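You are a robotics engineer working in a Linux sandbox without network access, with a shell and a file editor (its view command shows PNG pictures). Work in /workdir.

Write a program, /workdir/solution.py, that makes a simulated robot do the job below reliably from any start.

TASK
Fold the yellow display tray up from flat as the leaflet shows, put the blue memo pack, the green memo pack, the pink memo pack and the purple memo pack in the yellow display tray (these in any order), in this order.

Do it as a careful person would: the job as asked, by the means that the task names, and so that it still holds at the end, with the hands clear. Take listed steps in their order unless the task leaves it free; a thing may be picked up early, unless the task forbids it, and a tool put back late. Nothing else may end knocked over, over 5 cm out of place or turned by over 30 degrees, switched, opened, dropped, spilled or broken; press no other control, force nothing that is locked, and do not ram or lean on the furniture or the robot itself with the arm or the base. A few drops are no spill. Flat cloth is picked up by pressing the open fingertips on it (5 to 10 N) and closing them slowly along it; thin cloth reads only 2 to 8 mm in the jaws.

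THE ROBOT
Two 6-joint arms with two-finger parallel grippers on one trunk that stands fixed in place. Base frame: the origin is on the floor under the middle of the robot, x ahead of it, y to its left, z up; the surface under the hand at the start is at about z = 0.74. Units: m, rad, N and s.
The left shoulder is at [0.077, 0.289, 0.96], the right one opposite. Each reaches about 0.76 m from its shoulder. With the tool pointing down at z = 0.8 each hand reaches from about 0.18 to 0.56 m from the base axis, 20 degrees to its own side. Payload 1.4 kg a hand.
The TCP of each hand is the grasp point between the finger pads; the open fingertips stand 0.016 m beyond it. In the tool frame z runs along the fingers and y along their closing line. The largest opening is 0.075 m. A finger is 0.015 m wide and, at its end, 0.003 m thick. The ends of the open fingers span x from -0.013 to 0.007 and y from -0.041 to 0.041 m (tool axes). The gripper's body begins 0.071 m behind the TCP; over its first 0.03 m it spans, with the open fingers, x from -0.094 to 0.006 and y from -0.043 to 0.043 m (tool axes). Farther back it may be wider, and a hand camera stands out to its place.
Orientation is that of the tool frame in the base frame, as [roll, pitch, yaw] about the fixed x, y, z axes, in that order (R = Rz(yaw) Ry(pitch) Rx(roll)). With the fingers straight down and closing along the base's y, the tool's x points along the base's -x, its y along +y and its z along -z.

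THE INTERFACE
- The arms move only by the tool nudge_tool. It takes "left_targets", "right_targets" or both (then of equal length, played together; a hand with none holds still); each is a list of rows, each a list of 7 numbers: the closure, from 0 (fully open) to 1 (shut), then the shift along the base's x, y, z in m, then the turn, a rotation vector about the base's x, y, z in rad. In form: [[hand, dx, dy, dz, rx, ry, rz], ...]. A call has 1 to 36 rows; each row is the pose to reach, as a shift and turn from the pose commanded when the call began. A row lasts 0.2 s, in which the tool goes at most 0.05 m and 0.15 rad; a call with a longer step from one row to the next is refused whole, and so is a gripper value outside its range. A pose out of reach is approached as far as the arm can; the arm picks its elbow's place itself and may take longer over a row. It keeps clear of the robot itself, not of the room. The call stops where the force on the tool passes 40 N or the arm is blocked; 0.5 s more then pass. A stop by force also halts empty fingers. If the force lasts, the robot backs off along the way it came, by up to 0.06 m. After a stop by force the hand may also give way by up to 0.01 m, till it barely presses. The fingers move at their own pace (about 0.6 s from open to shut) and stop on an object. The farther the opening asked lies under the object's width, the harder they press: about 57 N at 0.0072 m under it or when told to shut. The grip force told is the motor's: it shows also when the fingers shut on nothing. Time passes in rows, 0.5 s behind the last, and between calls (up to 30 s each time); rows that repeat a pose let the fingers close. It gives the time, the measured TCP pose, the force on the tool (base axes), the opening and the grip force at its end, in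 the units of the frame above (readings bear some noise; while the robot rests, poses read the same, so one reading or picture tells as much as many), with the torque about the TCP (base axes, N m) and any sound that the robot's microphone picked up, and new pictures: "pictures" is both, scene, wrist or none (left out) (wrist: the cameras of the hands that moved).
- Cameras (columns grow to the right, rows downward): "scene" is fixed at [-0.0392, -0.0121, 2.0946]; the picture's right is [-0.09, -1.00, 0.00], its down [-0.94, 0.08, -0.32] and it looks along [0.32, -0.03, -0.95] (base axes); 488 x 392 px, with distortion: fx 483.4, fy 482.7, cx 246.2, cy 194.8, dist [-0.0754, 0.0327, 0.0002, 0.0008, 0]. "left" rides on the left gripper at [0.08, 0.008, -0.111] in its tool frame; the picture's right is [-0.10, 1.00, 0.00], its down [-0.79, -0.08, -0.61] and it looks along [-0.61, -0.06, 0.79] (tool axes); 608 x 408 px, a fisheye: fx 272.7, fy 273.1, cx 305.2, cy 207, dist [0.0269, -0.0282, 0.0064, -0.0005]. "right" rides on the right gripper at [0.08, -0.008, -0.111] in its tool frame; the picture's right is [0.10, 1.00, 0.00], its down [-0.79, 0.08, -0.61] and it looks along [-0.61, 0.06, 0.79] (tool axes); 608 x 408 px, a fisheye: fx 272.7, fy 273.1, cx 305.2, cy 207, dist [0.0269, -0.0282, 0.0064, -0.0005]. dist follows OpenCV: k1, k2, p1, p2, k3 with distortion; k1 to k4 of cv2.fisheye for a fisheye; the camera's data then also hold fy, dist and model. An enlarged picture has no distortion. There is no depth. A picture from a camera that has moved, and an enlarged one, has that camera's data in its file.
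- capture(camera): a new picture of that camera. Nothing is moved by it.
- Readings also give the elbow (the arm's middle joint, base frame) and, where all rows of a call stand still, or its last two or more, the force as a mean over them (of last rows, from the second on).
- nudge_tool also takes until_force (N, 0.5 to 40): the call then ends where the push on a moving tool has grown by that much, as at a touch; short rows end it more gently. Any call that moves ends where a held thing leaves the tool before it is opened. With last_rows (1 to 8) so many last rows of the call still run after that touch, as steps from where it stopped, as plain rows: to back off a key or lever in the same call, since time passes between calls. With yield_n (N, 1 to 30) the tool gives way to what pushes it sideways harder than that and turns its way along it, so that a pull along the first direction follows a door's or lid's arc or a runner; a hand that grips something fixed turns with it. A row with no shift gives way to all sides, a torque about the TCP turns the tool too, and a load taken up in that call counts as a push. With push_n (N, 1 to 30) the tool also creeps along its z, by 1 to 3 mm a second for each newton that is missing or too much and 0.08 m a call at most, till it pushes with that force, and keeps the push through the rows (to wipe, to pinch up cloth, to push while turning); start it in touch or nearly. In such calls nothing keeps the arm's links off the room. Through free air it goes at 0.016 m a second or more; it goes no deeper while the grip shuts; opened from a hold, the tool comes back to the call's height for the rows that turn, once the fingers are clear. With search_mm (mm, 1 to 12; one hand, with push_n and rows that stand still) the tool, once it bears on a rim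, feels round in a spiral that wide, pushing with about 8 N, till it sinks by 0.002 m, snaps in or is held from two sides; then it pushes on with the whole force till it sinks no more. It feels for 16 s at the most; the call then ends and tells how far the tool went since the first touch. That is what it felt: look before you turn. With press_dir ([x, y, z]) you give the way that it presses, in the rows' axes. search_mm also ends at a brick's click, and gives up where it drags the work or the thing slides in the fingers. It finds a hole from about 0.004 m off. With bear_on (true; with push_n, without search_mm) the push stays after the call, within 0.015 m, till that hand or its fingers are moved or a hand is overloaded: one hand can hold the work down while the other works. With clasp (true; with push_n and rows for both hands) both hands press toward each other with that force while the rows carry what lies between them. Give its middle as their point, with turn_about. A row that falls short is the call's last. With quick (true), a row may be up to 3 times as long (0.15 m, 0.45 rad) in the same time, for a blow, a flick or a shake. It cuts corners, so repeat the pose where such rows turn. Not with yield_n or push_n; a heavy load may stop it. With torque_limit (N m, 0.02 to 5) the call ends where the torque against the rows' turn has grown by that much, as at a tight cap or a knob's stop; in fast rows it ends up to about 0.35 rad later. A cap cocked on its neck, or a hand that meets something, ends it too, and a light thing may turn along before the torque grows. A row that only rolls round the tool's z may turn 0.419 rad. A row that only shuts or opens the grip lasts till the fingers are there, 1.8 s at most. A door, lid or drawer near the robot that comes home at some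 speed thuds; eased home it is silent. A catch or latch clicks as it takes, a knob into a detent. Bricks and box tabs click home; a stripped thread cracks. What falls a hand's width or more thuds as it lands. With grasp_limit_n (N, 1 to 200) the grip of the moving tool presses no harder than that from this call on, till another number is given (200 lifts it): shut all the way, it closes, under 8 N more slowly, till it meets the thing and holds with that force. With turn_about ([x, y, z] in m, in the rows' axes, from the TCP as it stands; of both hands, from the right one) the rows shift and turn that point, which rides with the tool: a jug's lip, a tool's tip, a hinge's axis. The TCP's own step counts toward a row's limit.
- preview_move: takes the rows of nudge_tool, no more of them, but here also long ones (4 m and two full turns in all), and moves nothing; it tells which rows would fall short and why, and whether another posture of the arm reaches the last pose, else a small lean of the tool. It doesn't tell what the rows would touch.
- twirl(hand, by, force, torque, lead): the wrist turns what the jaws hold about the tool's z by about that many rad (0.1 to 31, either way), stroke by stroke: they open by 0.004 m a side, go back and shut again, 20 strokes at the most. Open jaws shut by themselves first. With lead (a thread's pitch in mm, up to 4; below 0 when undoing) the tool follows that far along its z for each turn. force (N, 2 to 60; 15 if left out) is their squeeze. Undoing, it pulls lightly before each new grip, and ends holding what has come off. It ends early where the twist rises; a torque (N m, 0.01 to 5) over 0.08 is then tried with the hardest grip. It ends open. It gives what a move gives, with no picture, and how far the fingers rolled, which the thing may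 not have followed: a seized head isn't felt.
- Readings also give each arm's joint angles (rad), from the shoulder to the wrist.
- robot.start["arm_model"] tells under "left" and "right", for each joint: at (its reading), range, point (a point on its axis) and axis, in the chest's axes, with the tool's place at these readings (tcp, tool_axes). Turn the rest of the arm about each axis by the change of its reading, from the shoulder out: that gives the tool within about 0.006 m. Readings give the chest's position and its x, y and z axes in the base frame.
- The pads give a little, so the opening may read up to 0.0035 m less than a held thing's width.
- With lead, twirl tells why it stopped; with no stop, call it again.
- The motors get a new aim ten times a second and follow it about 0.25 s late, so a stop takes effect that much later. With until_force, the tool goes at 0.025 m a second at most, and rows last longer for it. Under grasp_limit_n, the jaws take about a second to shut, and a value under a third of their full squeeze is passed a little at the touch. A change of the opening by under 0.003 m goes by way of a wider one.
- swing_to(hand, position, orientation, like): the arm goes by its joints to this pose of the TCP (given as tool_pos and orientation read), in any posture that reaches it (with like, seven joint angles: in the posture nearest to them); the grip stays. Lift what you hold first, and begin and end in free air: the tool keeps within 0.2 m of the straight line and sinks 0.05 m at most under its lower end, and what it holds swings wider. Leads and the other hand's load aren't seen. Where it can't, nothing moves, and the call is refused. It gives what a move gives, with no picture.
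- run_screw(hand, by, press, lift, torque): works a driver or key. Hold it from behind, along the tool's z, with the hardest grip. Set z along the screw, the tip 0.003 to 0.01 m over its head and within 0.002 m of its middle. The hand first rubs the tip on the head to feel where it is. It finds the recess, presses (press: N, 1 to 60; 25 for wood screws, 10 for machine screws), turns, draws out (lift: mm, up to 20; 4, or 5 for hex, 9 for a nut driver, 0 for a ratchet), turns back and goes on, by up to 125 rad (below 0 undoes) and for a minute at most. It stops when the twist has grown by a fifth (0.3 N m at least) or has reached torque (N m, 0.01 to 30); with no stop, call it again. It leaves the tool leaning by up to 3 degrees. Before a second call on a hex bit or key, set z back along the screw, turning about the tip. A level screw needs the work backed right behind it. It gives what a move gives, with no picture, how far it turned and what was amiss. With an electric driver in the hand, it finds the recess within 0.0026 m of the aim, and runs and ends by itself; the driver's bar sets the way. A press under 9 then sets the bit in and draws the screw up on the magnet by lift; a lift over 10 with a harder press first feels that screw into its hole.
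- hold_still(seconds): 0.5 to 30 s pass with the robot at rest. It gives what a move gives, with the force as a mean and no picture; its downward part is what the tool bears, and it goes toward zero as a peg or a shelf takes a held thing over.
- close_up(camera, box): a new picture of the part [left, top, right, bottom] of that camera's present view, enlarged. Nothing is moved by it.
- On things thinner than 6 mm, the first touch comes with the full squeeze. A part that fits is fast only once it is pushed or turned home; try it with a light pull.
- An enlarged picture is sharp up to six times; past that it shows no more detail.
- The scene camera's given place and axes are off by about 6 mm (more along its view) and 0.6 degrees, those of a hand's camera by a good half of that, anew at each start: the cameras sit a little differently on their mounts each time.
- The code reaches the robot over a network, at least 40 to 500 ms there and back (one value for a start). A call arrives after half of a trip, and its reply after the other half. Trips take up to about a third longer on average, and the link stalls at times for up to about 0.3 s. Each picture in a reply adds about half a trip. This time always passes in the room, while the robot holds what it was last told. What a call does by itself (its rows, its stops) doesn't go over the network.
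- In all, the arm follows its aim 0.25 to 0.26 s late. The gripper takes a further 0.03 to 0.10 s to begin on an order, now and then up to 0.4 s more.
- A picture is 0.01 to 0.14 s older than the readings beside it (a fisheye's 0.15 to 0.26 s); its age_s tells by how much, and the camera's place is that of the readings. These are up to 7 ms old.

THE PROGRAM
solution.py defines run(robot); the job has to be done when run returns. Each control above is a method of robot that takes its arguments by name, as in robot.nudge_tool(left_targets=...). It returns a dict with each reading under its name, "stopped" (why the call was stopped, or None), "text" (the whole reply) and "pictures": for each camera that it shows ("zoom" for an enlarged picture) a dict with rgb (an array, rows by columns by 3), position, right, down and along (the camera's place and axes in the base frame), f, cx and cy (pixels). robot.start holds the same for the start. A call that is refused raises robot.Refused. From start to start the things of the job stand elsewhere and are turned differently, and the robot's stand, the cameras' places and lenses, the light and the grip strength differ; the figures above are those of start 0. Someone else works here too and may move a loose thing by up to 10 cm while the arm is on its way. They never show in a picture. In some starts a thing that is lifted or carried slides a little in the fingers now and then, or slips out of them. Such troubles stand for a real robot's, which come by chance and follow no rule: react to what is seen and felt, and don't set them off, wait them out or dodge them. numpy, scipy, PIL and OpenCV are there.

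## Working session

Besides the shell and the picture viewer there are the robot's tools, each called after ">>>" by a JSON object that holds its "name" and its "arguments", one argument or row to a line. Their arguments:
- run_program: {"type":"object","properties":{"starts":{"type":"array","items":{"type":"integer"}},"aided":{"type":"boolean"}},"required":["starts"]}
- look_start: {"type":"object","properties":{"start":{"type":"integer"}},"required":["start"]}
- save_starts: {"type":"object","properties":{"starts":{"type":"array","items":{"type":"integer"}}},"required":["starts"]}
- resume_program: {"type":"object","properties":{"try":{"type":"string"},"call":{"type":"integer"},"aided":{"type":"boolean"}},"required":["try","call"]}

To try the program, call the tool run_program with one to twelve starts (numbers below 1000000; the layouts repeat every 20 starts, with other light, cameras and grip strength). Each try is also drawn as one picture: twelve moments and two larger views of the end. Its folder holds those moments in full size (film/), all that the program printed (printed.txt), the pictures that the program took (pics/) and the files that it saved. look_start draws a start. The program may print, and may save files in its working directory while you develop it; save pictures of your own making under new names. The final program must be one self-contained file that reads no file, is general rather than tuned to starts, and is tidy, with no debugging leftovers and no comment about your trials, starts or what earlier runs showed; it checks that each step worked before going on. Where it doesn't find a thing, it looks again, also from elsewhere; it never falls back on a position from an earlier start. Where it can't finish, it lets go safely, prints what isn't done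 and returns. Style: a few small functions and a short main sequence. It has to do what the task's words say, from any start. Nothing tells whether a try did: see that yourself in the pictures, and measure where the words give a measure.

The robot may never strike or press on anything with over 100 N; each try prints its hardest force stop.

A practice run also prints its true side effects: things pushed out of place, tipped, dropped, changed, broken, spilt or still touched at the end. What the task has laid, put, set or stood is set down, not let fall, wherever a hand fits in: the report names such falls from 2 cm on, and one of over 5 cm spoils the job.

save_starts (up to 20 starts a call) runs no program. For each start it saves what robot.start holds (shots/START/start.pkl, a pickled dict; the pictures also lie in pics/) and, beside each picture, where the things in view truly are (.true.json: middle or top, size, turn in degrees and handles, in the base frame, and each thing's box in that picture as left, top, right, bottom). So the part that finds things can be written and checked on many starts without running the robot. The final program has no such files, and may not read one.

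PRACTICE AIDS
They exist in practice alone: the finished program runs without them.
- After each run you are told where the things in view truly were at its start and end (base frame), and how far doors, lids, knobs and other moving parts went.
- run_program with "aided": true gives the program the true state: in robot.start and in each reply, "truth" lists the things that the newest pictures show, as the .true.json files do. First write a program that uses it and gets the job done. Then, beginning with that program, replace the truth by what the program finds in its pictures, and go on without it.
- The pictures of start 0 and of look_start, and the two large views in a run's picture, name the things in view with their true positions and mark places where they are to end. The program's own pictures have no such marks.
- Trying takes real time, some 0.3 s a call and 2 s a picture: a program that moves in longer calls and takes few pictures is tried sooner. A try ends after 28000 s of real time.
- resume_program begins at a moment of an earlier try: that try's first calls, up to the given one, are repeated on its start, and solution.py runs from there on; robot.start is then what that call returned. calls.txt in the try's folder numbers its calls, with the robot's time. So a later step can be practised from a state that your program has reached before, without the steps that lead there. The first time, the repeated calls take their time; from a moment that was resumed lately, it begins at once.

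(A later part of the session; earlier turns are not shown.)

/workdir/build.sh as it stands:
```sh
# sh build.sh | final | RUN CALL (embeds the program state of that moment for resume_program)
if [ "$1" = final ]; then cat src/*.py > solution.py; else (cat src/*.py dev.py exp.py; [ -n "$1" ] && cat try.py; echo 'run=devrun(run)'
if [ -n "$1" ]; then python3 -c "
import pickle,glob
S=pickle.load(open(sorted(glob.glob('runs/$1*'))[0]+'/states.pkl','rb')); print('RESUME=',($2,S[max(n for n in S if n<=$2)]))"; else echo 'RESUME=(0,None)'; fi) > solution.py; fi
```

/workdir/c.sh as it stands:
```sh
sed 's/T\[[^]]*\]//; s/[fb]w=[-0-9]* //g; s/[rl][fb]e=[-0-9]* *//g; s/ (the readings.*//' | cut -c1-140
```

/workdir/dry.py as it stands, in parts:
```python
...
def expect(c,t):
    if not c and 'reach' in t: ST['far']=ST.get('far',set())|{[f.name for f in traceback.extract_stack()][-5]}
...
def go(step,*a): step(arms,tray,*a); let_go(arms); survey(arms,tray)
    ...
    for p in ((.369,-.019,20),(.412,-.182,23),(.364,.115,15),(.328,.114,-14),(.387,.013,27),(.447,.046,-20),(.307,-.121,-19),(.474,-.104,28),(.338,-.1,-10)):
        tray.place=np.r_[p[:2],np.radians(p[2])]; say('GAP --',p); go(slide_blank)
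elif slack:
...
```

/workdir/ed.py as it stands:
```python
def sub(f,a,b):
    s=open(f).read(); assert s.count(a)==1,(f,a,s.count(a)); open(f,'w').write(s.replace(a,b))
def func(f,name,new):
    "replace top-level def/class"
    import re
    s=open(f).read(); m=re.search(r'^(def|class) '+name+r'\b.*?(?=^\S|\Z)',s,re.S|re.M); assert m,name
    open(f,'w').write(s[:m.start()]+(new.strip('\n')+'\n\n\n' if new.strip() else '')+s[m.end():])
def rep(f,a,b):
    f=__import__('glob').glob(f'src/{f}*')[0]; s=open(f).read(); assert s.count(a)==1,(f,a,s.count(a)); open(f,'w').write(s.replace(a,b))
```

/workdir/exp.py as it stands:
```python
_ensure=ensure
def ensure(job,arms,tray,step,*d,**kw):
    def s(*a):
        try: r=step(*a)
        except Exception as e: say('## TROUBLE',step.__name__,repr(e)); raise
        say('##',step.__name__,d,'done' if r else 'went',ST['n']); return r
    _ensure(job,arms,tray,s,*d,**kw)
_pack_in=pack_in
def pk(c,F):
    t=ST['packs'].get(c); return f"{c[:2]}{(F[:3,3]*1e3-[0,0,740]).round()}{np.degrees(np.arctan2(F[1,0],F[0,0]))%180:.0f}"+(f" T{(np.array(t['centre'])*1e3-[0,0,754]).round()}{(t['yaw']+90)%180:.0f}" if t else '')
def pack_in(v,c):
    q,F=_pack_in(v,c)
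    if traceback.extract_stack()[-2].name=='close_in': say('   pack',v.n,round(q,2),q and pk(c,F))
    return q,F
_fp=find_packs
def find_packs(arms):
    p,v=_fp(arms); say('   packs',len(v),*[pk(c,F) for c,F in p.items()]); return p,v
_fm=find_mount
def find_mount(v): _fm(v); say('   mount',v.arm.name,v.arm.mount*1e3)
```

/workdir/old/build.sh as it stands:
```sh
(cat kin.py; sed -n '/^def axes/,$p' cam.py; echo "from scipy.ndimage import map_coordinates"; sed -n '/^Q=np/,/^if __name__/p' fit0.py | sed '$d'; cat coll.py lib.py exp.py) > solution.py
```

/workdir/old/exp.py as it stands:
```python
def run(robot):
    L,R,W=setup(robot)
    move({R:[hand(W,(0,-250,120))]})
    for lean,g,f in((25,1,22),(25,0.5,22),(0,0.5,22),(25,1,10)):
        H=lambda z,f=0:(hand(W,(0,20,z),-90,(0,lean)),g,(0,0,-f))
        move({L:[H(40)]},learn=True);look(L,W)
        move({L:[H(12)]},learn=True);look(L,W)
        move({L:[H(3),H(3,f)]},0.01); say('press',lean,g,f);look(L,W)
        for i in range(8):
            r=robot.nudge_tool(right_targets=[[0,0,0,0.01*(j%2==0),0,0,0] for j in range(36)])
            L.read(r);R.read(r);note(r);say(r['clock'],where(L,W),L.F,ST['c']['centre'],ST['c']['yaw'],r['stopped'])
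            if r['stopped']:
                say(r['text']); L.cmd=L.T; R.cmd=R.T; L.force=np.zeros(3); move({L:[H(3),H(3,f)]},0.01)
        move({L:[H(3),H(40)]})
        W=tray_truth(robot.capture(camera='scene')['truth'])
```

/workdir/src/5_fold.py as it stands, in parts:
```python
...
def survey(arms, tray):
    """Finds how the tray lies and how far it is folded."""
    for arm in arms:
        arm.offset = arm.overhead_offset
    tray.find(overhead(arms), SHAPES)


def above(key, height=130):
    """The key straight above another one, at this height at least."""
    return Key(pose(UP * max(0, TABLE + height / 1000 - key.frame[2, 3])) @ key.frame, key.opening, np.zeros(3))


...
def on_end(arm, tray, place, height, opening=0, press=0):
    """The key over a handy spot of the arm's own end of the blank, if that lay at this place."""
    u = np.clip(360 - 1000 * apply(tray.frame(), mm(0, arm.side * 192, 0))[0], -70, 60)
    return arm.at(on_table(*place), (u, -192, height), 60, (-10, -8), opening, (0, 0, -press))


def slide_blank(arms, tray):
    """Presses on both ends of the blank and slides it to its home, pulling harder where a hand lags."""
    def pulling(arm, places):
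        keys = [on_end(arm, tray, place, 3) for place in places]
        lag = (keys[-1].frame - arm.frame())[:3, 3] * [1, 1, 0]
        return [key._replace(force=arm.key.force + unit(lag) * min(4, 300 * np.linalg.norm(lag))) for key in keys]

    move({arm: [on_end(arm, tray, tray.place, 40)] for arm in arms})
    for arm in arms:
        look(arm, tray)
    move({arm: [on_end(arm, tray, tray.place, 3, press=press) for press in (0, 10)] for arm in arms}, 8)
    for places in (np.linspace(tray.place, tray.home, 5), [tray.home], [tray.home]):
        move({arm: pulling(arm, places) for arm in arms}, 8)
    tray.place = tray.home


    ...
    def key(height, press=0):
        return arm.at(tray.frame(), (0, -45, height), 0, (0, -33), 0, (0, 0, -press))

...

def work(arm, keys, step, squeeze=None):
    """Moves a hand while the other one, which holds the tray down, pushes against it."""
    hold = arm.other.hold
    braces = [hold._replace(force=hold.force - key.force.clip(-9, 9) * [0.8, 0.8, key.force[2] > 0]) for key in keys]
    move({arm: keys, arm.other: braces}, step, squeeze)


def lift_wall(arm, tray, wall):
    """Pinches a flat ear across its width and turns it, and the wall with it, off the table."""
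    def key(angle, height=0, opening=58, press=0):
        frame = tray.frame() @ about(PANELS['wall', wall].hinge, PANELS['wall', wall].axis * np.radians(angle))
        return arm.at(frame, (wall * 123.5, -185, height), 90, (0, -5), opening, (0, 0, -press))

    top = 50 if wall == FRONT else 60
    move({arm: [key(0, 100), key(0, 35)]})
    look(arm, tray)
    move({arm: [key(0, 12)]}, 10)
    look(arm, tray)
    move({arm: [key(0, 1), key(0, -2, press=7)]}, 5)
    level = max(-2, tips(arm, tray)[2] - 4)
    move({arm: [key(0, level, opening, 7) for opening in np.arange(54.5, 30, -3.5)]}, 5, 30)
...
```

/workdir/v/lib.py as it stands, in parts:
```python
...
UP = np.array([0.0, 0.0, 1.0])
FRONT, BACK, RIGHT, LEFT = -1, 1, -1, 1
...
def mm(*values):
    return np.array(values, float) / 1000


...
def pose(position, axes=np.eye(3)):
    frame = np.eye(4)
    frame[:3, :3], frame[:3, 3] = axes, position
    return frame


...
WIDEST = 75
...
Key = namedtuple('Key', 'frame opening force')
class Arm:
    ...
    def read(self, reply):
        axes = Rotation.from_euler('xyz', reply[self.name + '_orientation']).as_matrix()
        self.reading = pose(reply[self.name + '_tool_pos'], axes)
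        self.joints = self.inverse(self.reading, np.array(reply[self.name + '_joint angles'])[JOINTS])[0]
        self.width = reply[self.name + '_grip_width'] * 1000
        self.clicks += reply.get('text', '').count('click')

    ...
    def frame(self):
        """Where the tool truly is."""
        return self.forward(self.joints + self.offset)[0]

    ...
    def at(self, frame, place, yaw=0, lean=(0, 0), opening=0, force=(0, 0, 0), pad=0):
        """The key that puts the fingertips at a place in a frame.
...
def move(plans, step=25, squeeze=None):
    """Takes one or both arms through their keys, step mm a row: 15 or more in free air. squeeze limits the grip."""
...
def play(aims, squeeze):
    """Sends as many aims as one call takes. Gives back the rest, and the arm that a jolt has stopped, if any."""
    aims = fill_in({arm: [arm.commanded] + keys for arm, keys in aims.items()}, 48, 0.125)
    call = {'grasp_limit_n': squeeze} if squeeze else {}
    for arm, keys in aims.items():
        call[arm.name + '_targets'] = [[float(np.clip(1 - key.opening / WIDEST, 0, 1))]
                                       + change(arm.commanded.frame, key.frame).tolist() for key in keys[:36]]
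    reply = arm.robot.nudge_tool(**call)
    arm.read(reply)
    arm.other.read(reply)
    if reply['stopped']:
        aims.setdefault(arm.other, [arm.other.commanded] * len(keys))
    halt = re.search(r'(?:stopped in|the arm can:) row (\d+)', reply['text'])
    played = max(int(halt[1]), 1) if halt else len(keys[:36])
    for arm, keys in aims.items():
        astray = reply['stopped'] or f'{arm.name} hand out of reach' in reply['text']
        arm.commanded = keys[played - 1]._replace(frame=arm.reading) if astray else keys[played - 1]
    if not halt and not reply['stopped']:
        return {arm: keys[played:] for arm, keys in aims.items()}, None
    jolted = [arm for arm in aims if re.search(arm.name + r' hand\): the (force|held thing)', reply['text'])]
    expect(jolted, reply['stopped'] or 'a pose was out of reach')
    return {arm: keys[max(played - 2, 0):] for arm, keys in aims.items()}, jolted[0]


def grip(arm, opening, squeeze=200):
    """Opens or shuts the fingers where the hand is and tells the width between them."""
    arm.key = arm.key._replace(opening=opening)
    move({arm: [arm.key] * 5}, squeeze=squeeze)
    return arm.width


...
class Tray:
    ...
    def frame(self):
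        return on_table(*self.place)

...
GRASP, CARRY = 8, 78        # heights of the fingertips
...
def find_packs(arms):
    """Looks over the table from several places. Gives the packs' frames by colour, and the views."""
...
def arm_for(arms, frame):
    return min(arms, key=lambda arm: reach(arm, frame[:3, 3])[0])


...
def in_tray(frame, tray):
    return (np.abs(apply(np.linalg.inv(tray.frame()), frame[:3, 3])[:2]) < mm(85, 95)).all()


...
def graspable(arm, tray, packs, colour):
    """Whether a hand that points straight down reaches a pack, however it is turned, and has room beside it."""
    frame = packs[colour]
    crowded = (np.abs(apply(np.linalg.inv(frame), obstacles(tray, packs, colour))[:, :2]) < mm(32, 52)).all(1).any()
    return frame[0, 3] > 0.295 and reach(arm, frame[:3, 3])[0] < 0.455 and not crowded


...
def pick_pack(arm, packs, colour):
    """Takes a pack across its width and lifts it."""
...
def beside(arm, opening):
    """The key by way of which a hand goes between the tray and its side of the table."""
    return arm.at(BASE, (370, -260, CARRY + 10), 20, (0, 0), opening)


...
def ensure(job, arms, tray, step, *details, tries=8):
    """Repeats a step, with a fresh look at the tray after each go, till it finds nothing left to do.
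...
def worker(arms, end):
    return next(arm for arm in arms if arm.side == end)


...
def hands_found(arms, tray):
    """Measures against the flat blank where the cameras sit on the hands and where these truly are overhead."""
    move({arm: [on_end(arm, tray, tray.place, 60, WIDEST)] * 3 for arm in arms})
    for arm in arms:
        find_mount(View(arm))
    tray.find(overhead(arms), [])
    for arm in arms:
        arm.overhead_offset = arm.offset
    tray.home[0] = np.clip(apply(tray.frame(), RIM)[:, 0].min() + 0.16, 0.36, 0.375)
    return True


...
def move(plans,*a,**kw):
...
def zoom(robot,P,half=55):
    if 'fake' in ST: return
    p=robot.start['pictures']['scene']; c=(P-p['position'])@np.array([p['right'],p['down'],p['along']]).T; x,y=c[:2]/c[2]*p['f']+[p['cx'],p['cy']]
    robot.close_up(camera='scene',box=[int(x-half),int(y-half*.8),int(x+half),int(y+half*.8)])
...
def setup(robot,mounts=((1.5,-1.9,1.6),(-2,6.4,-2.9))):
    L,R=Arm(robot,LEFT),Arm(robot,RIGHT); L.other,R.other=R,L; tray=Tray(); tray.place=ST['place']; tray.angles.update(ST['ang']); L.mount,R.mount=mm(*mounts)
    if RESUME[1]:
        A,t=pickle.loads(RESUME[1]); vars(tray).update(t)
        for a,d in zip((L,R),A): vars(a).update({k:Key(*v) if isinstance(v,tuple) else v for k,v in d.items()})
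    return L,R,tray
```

View /workdir/v/a.png

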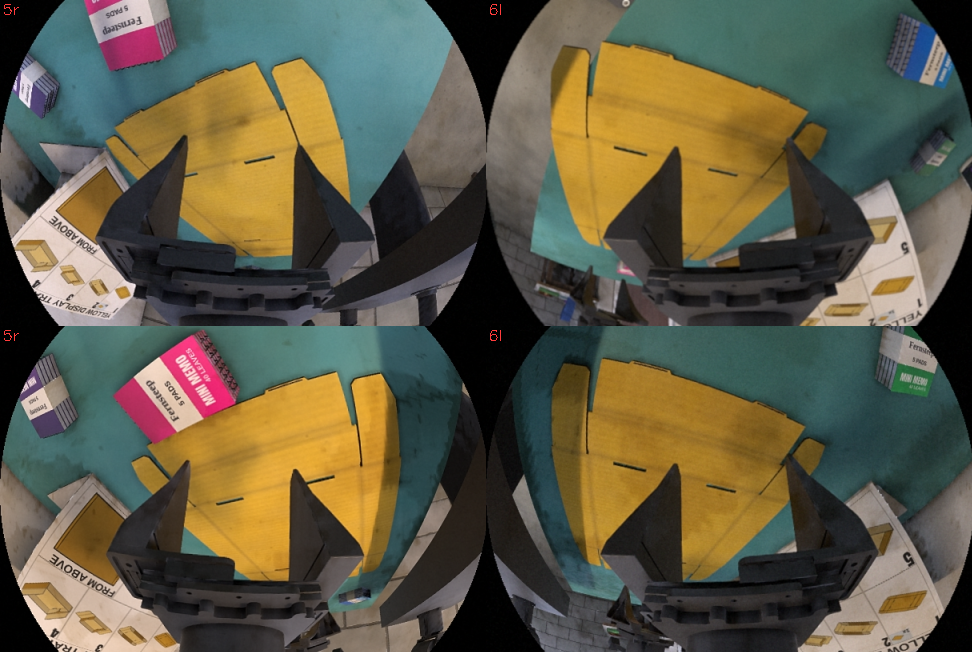

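```bash
cd /workdir && cat > e.py <<'E'
from ed import *
rep('2','''    jolted = [arm for arm in aims if re.search(arm.name + r' hand\\): the (force|held thing)', reply['text'])]
    expect(jolted, reply['stopped'] or 'a pose was out of reach')
''','''    jolted = [arm for arm in aims if f'{arm.name} hand): the force' in reply['text']]
    expect(jolted, reply['stopped'] or 'a pose was out of reach')
''')
rep('2','''    if not halt and not reply['stopped']:
        return''','''    if 'left the tool' in reply['text']:
        expect(not any(arm.source and arm.width < 45 for arm in aims), 'the pack slipped out')
    if 'left the tool' in reply['text'] or not (halt or reply['stopped']):
        return''')
func('src/5_fold.py','work','')
func('src/5_fold.py','let_go','''
def work(arm, keys, step, squeeze=None):
    """Moves a hand while the other one, which holds the tray down, pushes against it."""
    hold = arm.other.hold or arm.other.key
    braces = [hold._replace(force=hold.force - key.force.clip(-9, 9) * [0.8, 0.8, key.force[2] > 0]) for key in keys]
    move({arm: keys, arm.other: braces}, step, squeeze)


def let_go(arms):
    """Puts a held pack back, eases off, opens the fingers and lifts the hands, last the one that holds the tray."""
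    for arm in arms:
        off_the_robot = pose(mm(12 if arm.frame()[0, 3] < 0.25 else 0, 0, 0))
        arm.key = Key(off_the_robot @ arm.frame(), arm.commanded.opening, np.zeros(3))
    for arm in sorted(arms, key=lambda arm: bool(arm.hold)):
        source, arm.source, arm.hold = arm.source, None, None
        if source and arm.width > 45:
            move({arm: [above(arm.key), above(source), source._replace(force=-4 * UP)]}, 12)
        opened = Key(arm.key.frame, min(2 * arm.width + 18, WIDEST), np.zeros(3))
        work(arm, [arm.key] * 2 + [opened] * 3 + [above(opened, 100)], 12, 200)
''')
rep('7','''[on_end(arm, tray, tray.place, 60, WIDEST)] * 3''','''[arm.at(tray.frame(), (-25, -115, 50), 0, (-8, -15), WIDEST)] * 3''')
func('src/5_fold.py','on_end','')
func('src/5_fold.py','slide_blank',open('old/src059/5_fold.py').read().split('\n\n\n')[4])
sub('dry.py',"go(slide_blank)","go(slide_blank); go(hands_found); tray.home[0]=.36")
E
PYTHONPATH=. python3 e.py; sed -n '/^def slide_blank/,/^def hold_floor/p' src/5_fold.py | head -8;  OMP_NUM_THREADS=1 timeout 250 python3 dry.py 0.36 2 | cut -c1-100; cat try.py; grep -B3 -A3 'left the tool' runs/059_start24/log.txt | tail -8 | sh c.sh
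```

```text
def slide_blank(arms, tray):
    """Presses on both ends of the blank and slides it to its home, pulling harder where a hand lags."""
    def key(arm, place, height, press=0):
        u = np.clip(360 - 1000 * apply(tray.frame(), mm(0, arm.side * 192, 0))[0], -70, 60)
        return arm.at(on_table(*place), (u, -192, height), 60, (-10, -8), 0, (0, 0, -press))

    def pulling(arm, keys, most):
        lag = (keys[-1].frame - arm.frame())[:3, 3] * [1, 1, 0]
GAP -- (0.369, -0.019, 20)
GAP -- (0.412, -0.182, 23)
GAP -- (0.364, 0.115, 15)
GAP -- (0.328, 0.114, -14)
GAP -- (0.387, 0.013, 27)
GAP -- (0.447, 0.046, -20)
GAP -- (0.307, -0.121, -19)
GAP -- (0.474, -0.104, 28)
GAP -- (0.338, -0.1, -10) 
def pinch(arm, tray, wall, m0, m1, P):
    def key(angle, height=0, opening=58, press=0):
        frame = tray.frame() @ about(PANELS['wall', wall].hinge, PANELS['wall', wall].axis * np.radians(angle))
        middle = np.interp(opening, [37, 45], [m1, m0])
        return arm.at(frame, (wall * middle, -185, height), 90, (0, -5), opening, (0, 0, -press))
    def st():
        F=np.linalg.inv(tray.frame())@arm.frame(); p=[apply(F,mm(2,s*arm.width/2,16))*1e3 for s in(1,-1)]; p.sort(key=lambda q:abs(q[0]))
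        return f"in{abs(p[0][0]):.0f},{p[0][2]:.1f} out{p[1][2]:.1f} F{ST['r'][arm.name+'_contact_force'][0]*wall:.0f},{ST['r'][arm.name+'_contact_force'][2]:.0f} |"
    move({arm: [above(arm.key,100),key(0, 100), key(0, 35)]})
    look(arm, tray)
    move({arm: [key(0, 12)]}, 10)
    look(arm, tray)
    move({arm: [key(0, 1), key(0, press=P)]}, 5); a=st()
    move({arm: [key(0, 0, opening, P) for opening in np.arange(54.5, 30, -3.5)]}, 5, 30); b=st()
    w=grip(arm, 0, 30); say('RES',arm.name[0],wall,m0,m1,P,a,b,st(),round(w,1))
    grip(arm, 42)
    move({arm: [key(0, 20, 42)]}, 12)
def run(robot):
    L,R,tray=setup(robot)
    for arm in (R,L):
        let_go([L,R]); survey([L,R],tray); hold_floor(arm.other,tray)
        for v in ((125,122,5),(125,125,5),(125,125,8),(123,123,8),(125,122,9))*2:
            try: pinch(arm,tray,BACK,*v)
            except Trouble as t: say('RES',t)
--
364 pick_pack:935 R[-8 -474 3] e[-0 2 2] F[-0 -1 4] w75.0  rO=89 rT=90 rI=89 lO=89 lT=91 lI=88
365 pick_pack:937 R[-9 -476 2] e[-1 0 1] F[-2 -0 6] w55.5  rO=89 rT=90 rI=89 lO=89 lT=91 lI=88
366 pick_pack:939 R[-5 -475 68] e[2 1 -3] F[-2 -0 -3] w55.5  rO=89 rT=90 rI=89 lO=89 lT=91 lI=88
  !! 367 nudge_tool ['stopped in row 24 (right hand): the held thing left the tool; the commanded pose is now the measured one']
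367 lay_pack:962 R[-6 -150 84] e[36 -103 6] F[2 1 0] w14.9  rO=89 rT=90 rI=89 lO=89 lT=91 lI=88
## TROUBLE packs_in Trouble('a hand ran into something')
368 let_go:562 R[-7 -150 83] e[-1 -0 -0] F[-2 -2 -1] w35.0 L[51 353 253] e[2 0 1] F[-4 -1 -2] w20.0  rO=89 rT=90 rI=89 lO=89 lT=91 lI=88
```

```bash
cd /workdir && cat > try.py <<'E'
def run(robot):
    L,R,tray=setup(robot); arms=[R,L]
    let_go(arms); survey(arms,tray)
    ensure('x',arms,tray,end_closed,LEFT)
E
sh build.sh 060_start23 192
```

```text
(no output)
```

>>> {"name": "resume_program", "arguments": {
  "try": "060_start23",
  "call": 192,
  "aided": true
}}

```text
start 23: the program ran to its end; ended at 465 s after 4 calls; force stops 1, the hardest at 40 N; side effects: display back is still touched; display left side is still touched; display left inner is still touched; picture: runs/061_start23/film.png
truly, at the start (base frame, m): yellow display tray middle [0.361, -0.109, 0.741], turned -77.0 degrees; blue memo pack middle [0.441, 0.338, 0.754], turned 69.0 degrees; yellow display tray inside top [0.365, -0.108, 0.743], turned -77.0 degrees; green memo pack middle [0.562, 0.212, 0.754], turned -101.0 degrees; pink memo pack middle [0.33, -0.443, 0.754], turned 32.0 degrees; purple memo pack middle [0.624, -0.407, 0.754], turned 26.0 degrees; yellow display tray right outer wall middle [0.393, -0.248, 0.741], turned to 0.0 degrees (shut 90.0, open 0.0); yellow display tray right wall top middle [0.399, -0.275, 0.741], turned to 0.0 degrees (shut 90.0, open 0.0); yellow display tray right front ear middle [0.278, -0.292, 0.741], turned to 0.0 degrees (shut 90.0, open 0.0); yellow display tray right inner wall middle [0.405, -0.301, 0.741], turned to 0.0 degrees (shut 90.0, open 0.0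); yellow display tray front wall middle [0.241, -0.136, 0.741], turned to 0.0 degrees (shut 90.0, open 0.0); yellow display tray right back ear middle [0.515, -0.238, 0.741], turned to 0.0 degrees (shut 90.0, open 0.0); yellow display tray back wall middle [0.482, -0.082, 0.741], turned to 0.0 degrees (shut 90.0, open 0.0); yellow display tray left outer wall middle [0.33, 0.03, 0.741], turned to 0.0 degrees (shut 90.0, open 0.0); yellow display tray left front ear middle [0.207, 0.02, 0.741], turned to 0.0 degrees (shut 90.0, open 0.0); yellow display tray left wall top middle [0.324, 0.057, 0.741], turned to 0.0 degrees (shut 90.0, open 0.0)
truly, at the end (base frame, m): yellow display tray middle [0.394, 0.023, 0.751], turned -131.0 degrees; blue memo pack middle [0.441, 0.347, 0.754], turned 70.0 degrees; yellow display tray inside top [0.397, 0.021, 0.753], turned -131.0 degrees; green memo pack middle [0.562, 0.212, 0.754], turned -101.0 degrees; pink memo pack middle [0.33, -0.443, 0.754], turned 32.0 degrees; purple memo pack middle [0.624, -0.407, 0.754], turned 26.0 degrees; yellow display tray left outer wall middle [0.474, 0.114, 0.765], turned to 89.0 degrees (shut 90.0, open 0.0); yellow display tray left inner wall middle [0.467, 0.106, 0.769], turned to 97.7 degrees (shut 90.0, open 0.0); yellow display tray left wall top middle [0.473, 0.113, 0.791], turned to 73.7 degrees (shut 90.0, open 0.0); yellow display tray left front ear middle [0.429, 0.148, 0.768], turned to 89.6 degrees (shut 90.0, open 0.0); yellow display tray back wall middle [0.472, -0.042, 0.775], turned to 84.7 degrees (shut 90.0, open 0.0); yellow display tray right back ear middle [0.359, -0.103, 0.788], turned to 82.1 degrees (shut 90.0, open 0.0); yellow display tray right outer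 wall middle [0.306, -0.078, 0.779], turned to 42.5 degrees (shut 90.0, open 0.0); yellow display tray right wall top middle [0.294, -0.092, 0.799], turned to 1.2 degrees (shut 90.0, open 0.0); yellow display tray front wall middle [0.32, 0.091, 0.775], turned to 84.8 degrees (shut 90.0, open 0.0); yellow display tray right inner wall middle [0.282, -0.105, 0.82], turned to 1.3 degrees (shut 90.0, open 0.0)
truly, parts that move: yellow display tray right outer wall turns from 90 (shut) to 0 (open) degrees: 0 at the start, -1.6 to 91 on the way, 42.5 at the end; yellow display tray right wall top turns from 90 (shut) to 0 (open) degrees: 0 at the start, -0.3 to 9.4 on the way, 1.2 at the end; yellow display tray right front ear turns from 90 (shut) to 0 (open) degrees: 0 at the start, -7.2 to 147.1 on the way, 79.8 at the end; yellow display tray right inner wall turns from 90 (shut) to 0 (open) degrees: 0 at the start, 0 to 7.7 on the way, 1.3 at the end; yellow display tray front wall turns from 90 (shut) to 0 (open) degrees: 0 at the start, 0 to 134.1 on the way, 84.8 at the end; yellow display tray right back ear turns from 90 (shut) to 0 (open) degrees: 0 at the start, -1.7 to 146.6 on the way, 82.1 at the end; yellow display tray back wall turns from 90 (shut) to 0 (open) degrees: 0 at the start, 0 to 128.6 on the way, 84.7 at the end; yellow display tray left outer wall turns from 90 (shut) to 0 (open) degrees: 0 at the start, 0 to 90.9 on the way, 89 at the end
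EXC
```

```bash
cd /workdir && D=$(ls -d runs/* | tail -1); sed 's/[fb]w=[-0-9]* //g; s/[rl][fb]e=[-0-9]* *//g; s/ off .*//' $D/log.txt | cut -c1-150 | head -60
```

```text
  GAP let_go:599 (-5, (6, 9), 20)
  !! 196 nudge_tool ['stopped in row 21 (left hand): the arm was blocked; the commanded pose is now the measured one']
196 let_go:599 R[61 -72 24] e[-34 -14 -60] F[-2 1 3] w23.9 T[394 23 -41] z10 t5 rO=42 lO=89 lT=74 lI=98
Traceback (most recent call last):
  File "solution.py", line 1236, in run
    try: f(Spy(robot))
         ~^^^^^^^^^^^^
  File "solution.py", line 1269, in run
    let_go(arms); survey(arms,tray)
    ~~~~~~^^^^^^
  File "solution.py", line 599, in let_go
    work(arm, [arm.key] * 2 + [opened] * 3 + [above(opened, 100)], 12, 200)
    ~~~~^^^^^^^^^^^^^^^^^^^^^^^^^^^^^^^^^^^^^^^^^^^^^^^^^^^^^^^^^^^^^^^^^^^
  File "solution.py", line 586, in work
    move({arm: keys, arm.other: braces}, step, squeeze)
    ~~~~^^^^^^^^^^^^^^^^^^^^^^^^^^^^^^^^^^^^^^^^^^^^^^^
  File "solution.py", line 1209, in move
    try: _move(plans,*a,**kw)
         ~~~~~^^^^^^^^^^^^^^^
  File "solution.py", line 203, in move
    aims, jolted = play(aims, squeeze)
                   ~~~~^^^^^^^^^^^^^^^
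  File "solution.py", line 235, in play
    expect(jolted, reply['stopped'] or 'a pose was out of reach')
    ~~~~~~^^^^^^^^^^^^^^^^^^^^^^^^^^^^^^^^^^^^^^^^^^^^^^^^^^^^^^^
  File "solution.py", line 27, in expect
    raise Trouble(complaint)
<run_path>.Trouble: stopped in row 21 (left hand): the arm was blocked; the commanded pose is now the measured one
```

```bash
cd /workdir && sed -i 's/arms=\[R,L\]/arms=[R,L]; L.hold=None/' try.py && sh build.sh 060_start23 192
```

```text
(no output)
```

>>> {"name": "resume_program", "arguments": {
  "try": "060_start23",
  "call": 192,
  "aided": true
}}

```text
start 23: the program ran to its end; ended at 530 s after 28 calls; force stops 0; side effects: none; picture: runs/062_start23/film.png
truly, at the start (base frame, m): yellow display tray middle [0.361, -0.109, 0.741], turned -77.0 degrees; blue memo pack middle [0.441, 0.338, 0.754], turned 69.0 degrees; yellow display tray inside top [0.365, -0.108, 0.743], turned -77.0 degrees; green memo pack middle [0.562, 0.212, 0.754], turned -101.0 degrees; pink memo pack middle [0.33, -0.443, 0.754], turned 32.0 degrees; purple memo pack middle [0.624, -0.407, 0.754], turned 26.0 degrees; yellow display tray right outer wall middle [0.393, -0.248, 0.741], turned to 0.0 degrees (shut 90.0, open 0.0); yellow display tray right wall top middle [0.399, -0.275, 0.741], turned to 0.0 degrees (shut 90.0, open 0.0); yellow display tray right front ear middle [0.278, -0.292, 0.741], turned to 0.0 degrees (shut 90.0, open 0.0); yellow display tray right inner wall middle [0.405, -0.301, 0.741], turned to 0.0 degrees (shut 90.0, open 0.0); yellow display tray front wall middle [0.241, -0.136, 0.741], turned to 0.0 degrees (shut 90.0, open 0.0); yellow display tray right back ear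 middle [0.515, -0.238, 0.741], turned to 0.0 degrees (shut 90.0, open 0.0); yellow display tray back wall middle [0.482, -0.082, 0.741], turned to 0.0 degrees (shut 90.0, open 0.0); yellow display tray left outer wall middle [0.33, 0.03, 0.741], turned to 0.0 degrees (shut 90.0, open 0.0); yellow display tray left front ear middle [0.207, 0.02, 0.741], turned to 0.0 degrees (shut 90.0, open 0.0); yellow display tray left wall top middle [0.324, 0.057, 0.741], turned to 0.0 degrees (shut 90.0, open 0.0)
truly, at the end (base frame, m): yellow display tray middle [0.374, -0.001, 0.741], turned -92.0 degrees; blue memo pack middle [0.441, 0.347, 0.754], turned 70.0 degrees; green memo pack middle [0.562, 0.212, 0.754], turned -101.0 degrees; pink memo pack middle [0.33, -0.443, 0.754], turned 32.0 degrees; purple memo pack middle [0.624, -0.407, 0.754], turned 26.0 degrees; yellow display tray right inner wall middle [0.368, -0.178, 0.793], turned to 1.2 degrees (shut 90.0, open 0.0); yellow display tray left wall top middle [0.377, 0.114, 0.789], turned to 92.6 degrees (shut 90.0, open 0.0); yellow display tray right back ear middle [0.425, -0.12, 0.765], turned to 86.8 degrees (shut 90.0, open 0.0); yellow display tray right wall top middle [0.369, -0.158, 0.775], turned to 1.1 degrees (shut 90.0, open 0.0); yellow display tray left outer wall middle [0.377, 0.118, 0.766], turned to 89.4 degrees (shut 90.0, open 0.0); yellow display tray right outer wall middle [0.37, -0.138, 0.757], turned to 40.4 degrees (shut 90.0, open 0.0); yellow display tray right front ear middle [0.314, -0.12, 0.768], turned to 82.5 degrees (shut 90.0, open 0.0); yellow display tray back wall middle [0.473, -0.004, 0.766], turned to 89.3 degrees (shut 90.0, open 0.0); yellow display tray front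 wall middle [0.273, 0.002, 0.766], turned to 85.6 degrees (shut 90.0, open 0.0); display tray leaflet middle [0.689, -0.1, 0.873], turned -94.0 degrees
truly, parts that move: yellow display tray right outer wall turns from 90 (shut) to 0 (open) degrees: 0 at the start, 0 to 42.8 on the way, 40.4 at the end; yellow display tray right wall top turns from 90 (shut) to 0 (open) degrees: 0 at the start, 0 to 1.3 on the way, 1.1 at the end; yellow display tray right front ear turns from 90 (shut) to 0 (open) degrees: 0 at the start, 0 to 82.5 on the way, 82.5 at the end; yellow display tray right inner wall turns from 90 (shut) to 0 (open) degrees: 0 at the start, 0 to 1.3 on the way, 1.2 at the end; yellow display tray front wall turns from 90 (shut) to 0 (open) degrees: 0 at the start, 0 to 86.6 on the way, 85.6 at the end; yellow display tray right back ear turns from 90 (shut) to 0 (open) degrees: 0 at the start, 0 to 87.3 on the way, 86.8 at the end; yellow display tray back wall turns from 90 (shut) to 0 (open) degrees: 0 at the start, 0 to 89.7 on the way, 89.3 at the end; yellow display tray left outer wall turns from 90 (shut) to 0 (open) degrees: 0 at the start, 0 to 90 on the way, 89.4 at the end
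```

```bash
cd /workdir && D=$(ls -d runs/* | tail -1); sed 's/[fb]w=[-0-9]* //g; s/[rl][fb]e=[-0-9]* *//g; s/ off .*//' $D/log.txt | cut -c1-130 | head -50
```

```text
196 let_go:599 L[7 105 88] e[5 1 4] F[0 -0 -2] w67.4 T[371 -6 -2] z1 t0 rO=43 lO=51 lT=56 lI=31
197 let_go:599 R[103 -58 85] e[2 -3 0] F[1 1 -2] w23.5 T[365 -6 -3] rO=43 lO=51 lT=56 lI=31
198 overhead:561 R[93 -164 166] e[-2 -1 1] F[5 2 0] w0.0 L[-39 175 175] e[3 -3 5] F[3 -3 1] w0.0 T[365 -6 -3] rO=43 lO=51 lT=56 lI
   fit [199, 200] r 394 338 d [1.7 -0 0.2] [356 -2 -1] rO=45 lO=51 lT=53 lI=39
   fit [199, 200] r 391 332 d [0.2 0.6 0.3] [356 -4 -1] rO=45 lO=51 lT=53 lI=39
   fit [199, 200] r 390 337 d [0.1 0.5 0.2] [357 -5 -1] rO=45 lO=51 lT=53 lI=39
201 hold_wall:701 R[105 -63 60] e[-1 -1 -0] F[1 -0 2] w50.4 T[365 -6 -3] rO=43 lO=51 lT=56 lI=31
   fit [202] r 90 79 d [1.2 -3.5 -2.6] [351 -4 -2] rO=44 lO=51 lT=52 lI=38
203 hold_wall:703 R[103 -63 18] e[4 -1 1] F[6 2 -1] w2.5 T[369 -5 -4] z1 t0 rO=40 lO=49 lT=56 lI=31
204 hold_wall:704 R[102 -61 18] e[3 0 1] F[5 3 -2] w2.5 T[368 -5 -3] z1 t0 rO=40 lO=49 lT=56 lI=31
205 hold_wall:705 R[109 -54 14] e[-1 0 -3] F[-4 -3 10] w2.5 T[375 0 -2] rO=40 lO=49 lT=56 lI=31
206 end_closed:1096 L[2 107 130] e[2 -2 5] F[-6 2 -1] w60.1 T[375 0 -2] z1 t0 rO=40 lO=49 lT=56 lI=31
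   fit [207] l 207 198 d [0.3 9.4 2.5] [359 -6 1] rO=41 lO=49 lT=50 lI=39
208 roll_flap:763 L[2 178 59] e[2 -0 4] F[-0 -1 2] w61.9 T[375 0 -2] z1 t0 rO=40 lO=49 lT=56 lI=31
209 roll_flap:764 L[-0 102 29] e[0 -5 4] F[-3 2 4] w41.6 T[375 0 -2] rO=40 lO=84 lT=76 lI=56
210 roll_flap:765 L[3 108 16] e[3 -0 0] F[-0 -0 5] w23.1 T[375 0 -2] rO=40 lO=89 lT=98 lI=61
211 lock_flap:775 L[4 113 9] e[4 -1 0] F[4 -6 -4] w8.4 T[375 -1 -1] rO=40 lO=90 lT=70 lI=110
  !! 212 nudge_tool ['heard: click, click']
212 lock_flap:779 L[3 112 7] e[3 -1 -1] F[4 -2 2] w9.5 T[373 -1 -2] rO=40 lO=90 lT=80 lI=100
213 lock_flap:780 L[1 111 68] e[2 -1 2] F[-0 -0 -2] w0.0 T[374 -1 -2] z1 t0 rO=40 lO=90 lT=80 lI=99
214 lock_flap:782 L[1 109 54] e[1 0 9] F[1 0 7] w0.0 T[374 -1 -2] rO=40 lO=90 lT=80 lI=99
215 lock_flap:784 L[1 110 50] e[1 1 -0] F[0 -0 24] w0.0 T[374 -1 -2] rO=40 lO=90 lT=92 lI=87
## end_closed (1,) went 215
216 let_go:599 L[3 110 85] e[2 -0 1] F[-0 1 -2] w18.1 T[374 -1 -2] rO=40 lO=89 lT=93 lI=86
217 let_go:599 R[101 -60 85] e[1 -3 0] F[1 -1 -2] w22.9 T[374 -1 -2] rO=40 lO=89 lT=93 lI=86
218 overhead:561 R[94 -164 165] e[-0 1 -0] F[6 2 1] w0.0 L[-42 177 172] e[-0 -0 2] F[4 -3 1] w0.0 T[374 -1 -2] rO=40 lO=89 lT=93 l
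   fit [219, 220] r 396 304 d [1.5 1.4 -5.5] [362 2 -0] rO=42 lO=90 lT=90 lI=90
   fit [219, 220] r 391 311 d [0.8 0.5 -1.1] [361 2 -1] rO=42 lO=90 lT=90 lI=90
   fit [219, 220] r 390 310 d [0.4 0.2 -0.4] [361 1 -1] rO=42 lO=90 lT=90 lI=90
## end_closed (1,) done 220
```

```bash
cd /workdir && cat > try.py <<'E'
def run(robot):
    L,R,tray=setup(robot); arms=[R,L]
    let_go(arms); survey(arms,tray)
    for side,u,v in((LEFT,30,-135),(RIGHT,30,-98)):
        packs,views=find_packs(arms); arm=worker(arms,side)
        c=next(c for c,f in packs.items() if not in_tray(f,tray) and arm_for(arms,f) is arm and graspable(arm,tray,packs,c))
        pick_pack(arm,packs,c); arm.source=None
        move({arm:[beside(arm,0),arm.at(tray.frame(),(u,v,CARRY),70)]},20); grip(arm,75)
        let_go(arms); survey(arms,tray)
    zoom(robot,np.array([.36,0,.74]),90)
    ensure('x',arms,tray,packs_in,tries=10)
E
grep -n 'end_closed (-1,) done' runs/060_start22/log.txt; sh build.sh 060_start22 255
```

```text
306:## end_closed (-1,) done 257
```

>>> {"name": "resume_program", "arguments": {
  "try": "060_start22",
  "call": 255,
  "aided": true
}}

```text
start 22: the program ran to its end; ended at 1077 s after 207 calls; force stops 0; side effects: pink memo pack was let fall 4 cm into its place; picture: runs/063_start22/film.png
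truly, at the start (base frame, m): yellow display tray middle [0.411, -0.002, 0.741], turned -99.0 degrees; blue memo pack middle [0.431, 0.383, 0.754], turned 82.0 degrees; yellow display tray inside top [0.415, -0.003, 0.743], turned -99.0 degrees; green memo pack middle [0.429, 0.301, 0.754], turned -98.0 degrees; pink memo pack middle [0.424, -0.312, 0.754], turned -162.0 degrees; purple memo pack middle [0.709, -0.197, 0.754], turned -114.0 degrees; yellow display tray right front ear middle [0.265, -0.14, 0.741], turned to 0.0 degrees (shut 90.0, open 0.0); yellow display tray right outer wall middle [0.388, -0.142, 0.741], turned to 0.0 degrees (shut 90.0, open 0.0); yellow display tray right wall top middle [0.383, -0.169, 0.741], turned to 0.0 degrees (shut 90.0, open 0.0); yellow display tray right inner wall middle [0.379, -0.196, 0.741], turned to 0.0 degrees (shut 90.0, open 0.0); yellow display tray left front ear middle [0.317, 0.176, 0.741], turned to 0.0 degrees (shut 90.0, open 0.0); yellow display tray front wall middle [0.289, 0.018, 0.741], turned to 0.0 degrees (shut 90.0, open 0.0); yellow display tray left outer wall middle [0.434, 0.139, 0.741], turned to 0.0 degrees (shut 90.0, open 0.0); yellow display tray left wall top middle [0.438, 0.166, 0.741], turned to 0.0 degrees (shut 90.0, open 0.0); yellow display tray left inner wall middle [0.443, 0.192, 0.741], turned to 0.0 degrees (shut 90.0, open 0.0); yellow display tray right back ear middle [0.505, -0.179, 0.741], turned to 0.0 degrees (shut 90.0, open 0.0)
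truly, at the end (base frame, m): yellow display tray middle [0.398, -0.004, 0.741], turned -91.0 degrees; blue memo pack middle [0.357, 0.044, 0.757], turned -1.0 degrees; yellow display tray inside top [0.402, -0.004, 0.743], turned -91.0 degrees; green memo pack middle [0.439, 0.051, 0.757], turned 179.0 degrees; pink memo pack middle [0.433, -0.082, 0.78], turned -2.0 degrees; purple memo pack middle [0.355, -0.06, 0.757], turned -1.0 degrees; yellow display tray right wall top middle [0.395, -0.119, 0.789], turned to 90.8 degrees (shut 90.0, open 0.0); yellow display tray left wall top middle [0.4, 0.111, 0.789], turned to 91.9 degrees (shut 90.0, open 0.0); yellow display tray right outer wall middle [0.395, -0.123, 0.766], turned to 89.4 degrees (shut 90.0, open 0.0); yellow display tray right back ear middle [0.45, -0.12, 0.765], turned to 89.7 degrees (shut 90.0, open 0.0); yellow display tray right inner wall middle [0.395, -0.116, 0.766], turned to 88.4 degrees (shut 90.0, open 0.0); yellow display tray left outer wall middle [0.4, 0.114, 0.766], turned to 89.4 degrees (shut 90.0, open 0.0); yellow display tray right front ear middle [0.339, -0.118, 0.767], turned to 89.7 degrees (shut 90.0, open 0.0); yellow display tray left front ear middle [0.345, 0.112, 0.767], turned to 89.7 degrees (shut 90.0, open 0.0); yellow display tray left inner wall middle [0.4, 0.107, 0.766], turned to 87.3 degrees (shut 90.0, open 0.0); yellow display tray left back ear middle [0.455, 0.11, 0.765], turned to 89.7 degrees (shut 90.0, open 0.0)
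truly, parts that move: yellow display tray right front ear turns from 90 (shut) to 0 (open) degrees: 0 at the start, -7.7 to 139.1 on the way, 89.7 at the end; yellow display tray right outer wall turns from 90 (shut) to 0 (open) degrees: 0 at the start, 0 to 90.9 on the way, 89.4 at the end; yellow display tray right wall top turns from 90 (shut) to 0 (open) degrees: 0 at the start, -0.3 to 100 on the way, 90.8 at the end; yellow display tray right inner wall turns from 90 (shut) to 0 (open) degrees: 0 at the start, 0 to 110.6 on the way, 88.4 at the end; yellow display tray left front ear turns from 90 (shut) to 0 (open) degrees: 0 at the start, -7.7 to 146.5 on the way, 89.7 at the end; yellow display tray front wall turns from 90 (shut) to 0 (open) degrees: 0 at the start, 0 to 136 on the way, 86.1 at the end; yellow display tray left outer wall turns from 90 (shut) to 0 (open) degrees: 0 at the start, -0.2 to 91 on the way, 89.4 at the end; yellow display tray left wall top turns from 90 (shut) to 0 (open) degrees: 0 at the start, -0.4 to 99.2 on the way, 91.9 at the end
```

```bash
cd /workdir && D=$(ls -d runs/* | tail -1); grep '   pack\|##\|!!\|Error' $D/log.txt | cut -c1-200 | head -50; cp $D/film.png v/a.png
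```

```text
   packs 4 bl[432 399 -7]159 T[430 394 0]162 gr[330 372 -8]169 T[330 364 0]172 pi[400 -367 -9]105 T[422 -361 0]109 pu[706 -203 -15]150 T[709 -197 0]156
   pack 272 2.7 bl[429 394 -4]159 T[430 394 0]162
   pack 274 2.69 bl[431 390 -1]159 T[430 394 0]162
   packs 4 bl[414 159 10]95 T[424 150 24]89 gr[329 375 -9]169 T[330 364 0]172 pi[407 -354 -5]104 T[422 -361 0]109 pu[713 -202 -16]154 T[709 -197 0]156
   pack 293 2.72 pi[408 -360 -1]105 T[422 -361 0]109
   pack 295 2.73 pi[411 -361 -6]106 T[422 -361 0]109
   packs 4 bl[419 148 4]101 T[424 150 24]89 gr[328 369 -4]168 T[330 364 0]172 pi[410 -80 10]90 T[433 -85 27]89 pu[704 -205 -16]150 T[709 -197 0]156
   pack 315 2.7 gr[329 366 -7]169 T[330 364 0]172
   pack 317 2.68 gr[332 361 -7]169 T[330 364 0]172
## packs_in () went 324
   packs 4 bl[418 151 5]97 T[424 150 24]89 gr[447 58 -14]84 T[439 51 3]89 pi[414 -90 3]96 T[433 -85 27]89 pu[712 -202 -17]151 T[709 -197 0]156
   pack 337 2.4 bl[425 148 19]90 T[424 150 24]89
   pack 339 2.26 bl[425 147 12]86 T[424 150 24]89
## packs_in () went 340
   packs 4 bl[418 149 -1]93 T[424 150 24]89 gr[445 56 -11]84 T[439 51 3]89 pi[414 -83 7]94 T[433 -85 27]89 pu[706 -202 -12]151 T[709 -197 0]156
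   pack 353 2.41 bl[425 147 12]90 T[424 150 24]89
   pack 355 2.3 bl[423 147 11]83 T[424 150 24]89
## packs_in () went 356
   packs 4 bl[414 149 2]97 T[424 150 24]89 gr[445 57 -13]84 T[439 51 3]89 pi[408 -77 10]94 T[433 -85 27]89 pu[704 -203 -12]153 T[709 -197 0]156
   pack 369 2.41 bl[422 146 14]86 T[424 150 24]89
   pack 371 2.29 bl[422 147 12]84 T[424 150 24]89
## packs_in () went 372
   packs 4 bl[413 153 7]94 T[424 151 24]89 gr[444 52 -10]84 T[439 51 3]89 pi[413 -88 3]96 T[433 -85 27]89 pu[702 -206 -7]151 T[709 -197 0]156
   pack 385 2.42 bl[423 146 9]86 T[424 151 24]89
   pack 387 2.24 bl[422 145 10]82 T[424 151 24]89
## packs_in () went 388
   packs 4 bl[412 155 9]96 T[424 151 24]89 gr[447 67 -1]84 T[439 51 3]89 pi[411 -90 2]96 T[433 -85 27]89 pu[705 -206 -12]152 T[709 -197 0]156
   pack 402 2.48 bl[425 147 14]90 T[424 151 24]89
   pack 404 2.39 bl[425 142 11]89 T[424 151 24]89
## packs_in () went 411
   packs 4 bl[358 38 1]84 T[357 44 3]89 gr[451 69 -4]86 T[439 51 3]89 pi[412 -85 -2]90 T[433 -85 27]89 pu[700 -210 -5]151 T[709 -197 0]156
   pack 424 2.68 pu[698 -188 -13]153 T[709 -197 0]156
   pack 426 2.6 pu[697 -189 -11]152 T[709 -197 0]156
## packs_in () went 428
   packs 4 bl[354 37 -2]84 T[357 44 3]89 gr[447 69 -8]84 T[439 51 3]89 pi[414 -93 0]99 T[433 -85 27]89 pu[457 -363 -15]154 T[473 -365 0]155
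   pack 442 2.65 pu[456 -366 -9]150 T[473 -365 0]155
   pack 444 2.65 pu[460 -364 -9]152 T[473 -365 0]155
## packs_in () went 451
   packs 4 bl[338 43 -8]84 T[357 44 3]89 gr[444 68 -6]86 T[439 51 3]89 pi[414 -77 12]93 T[433 -82 26]88 pu[334 -64 -13]87 T[355 -60 3]89
## packs_in () done 462
```

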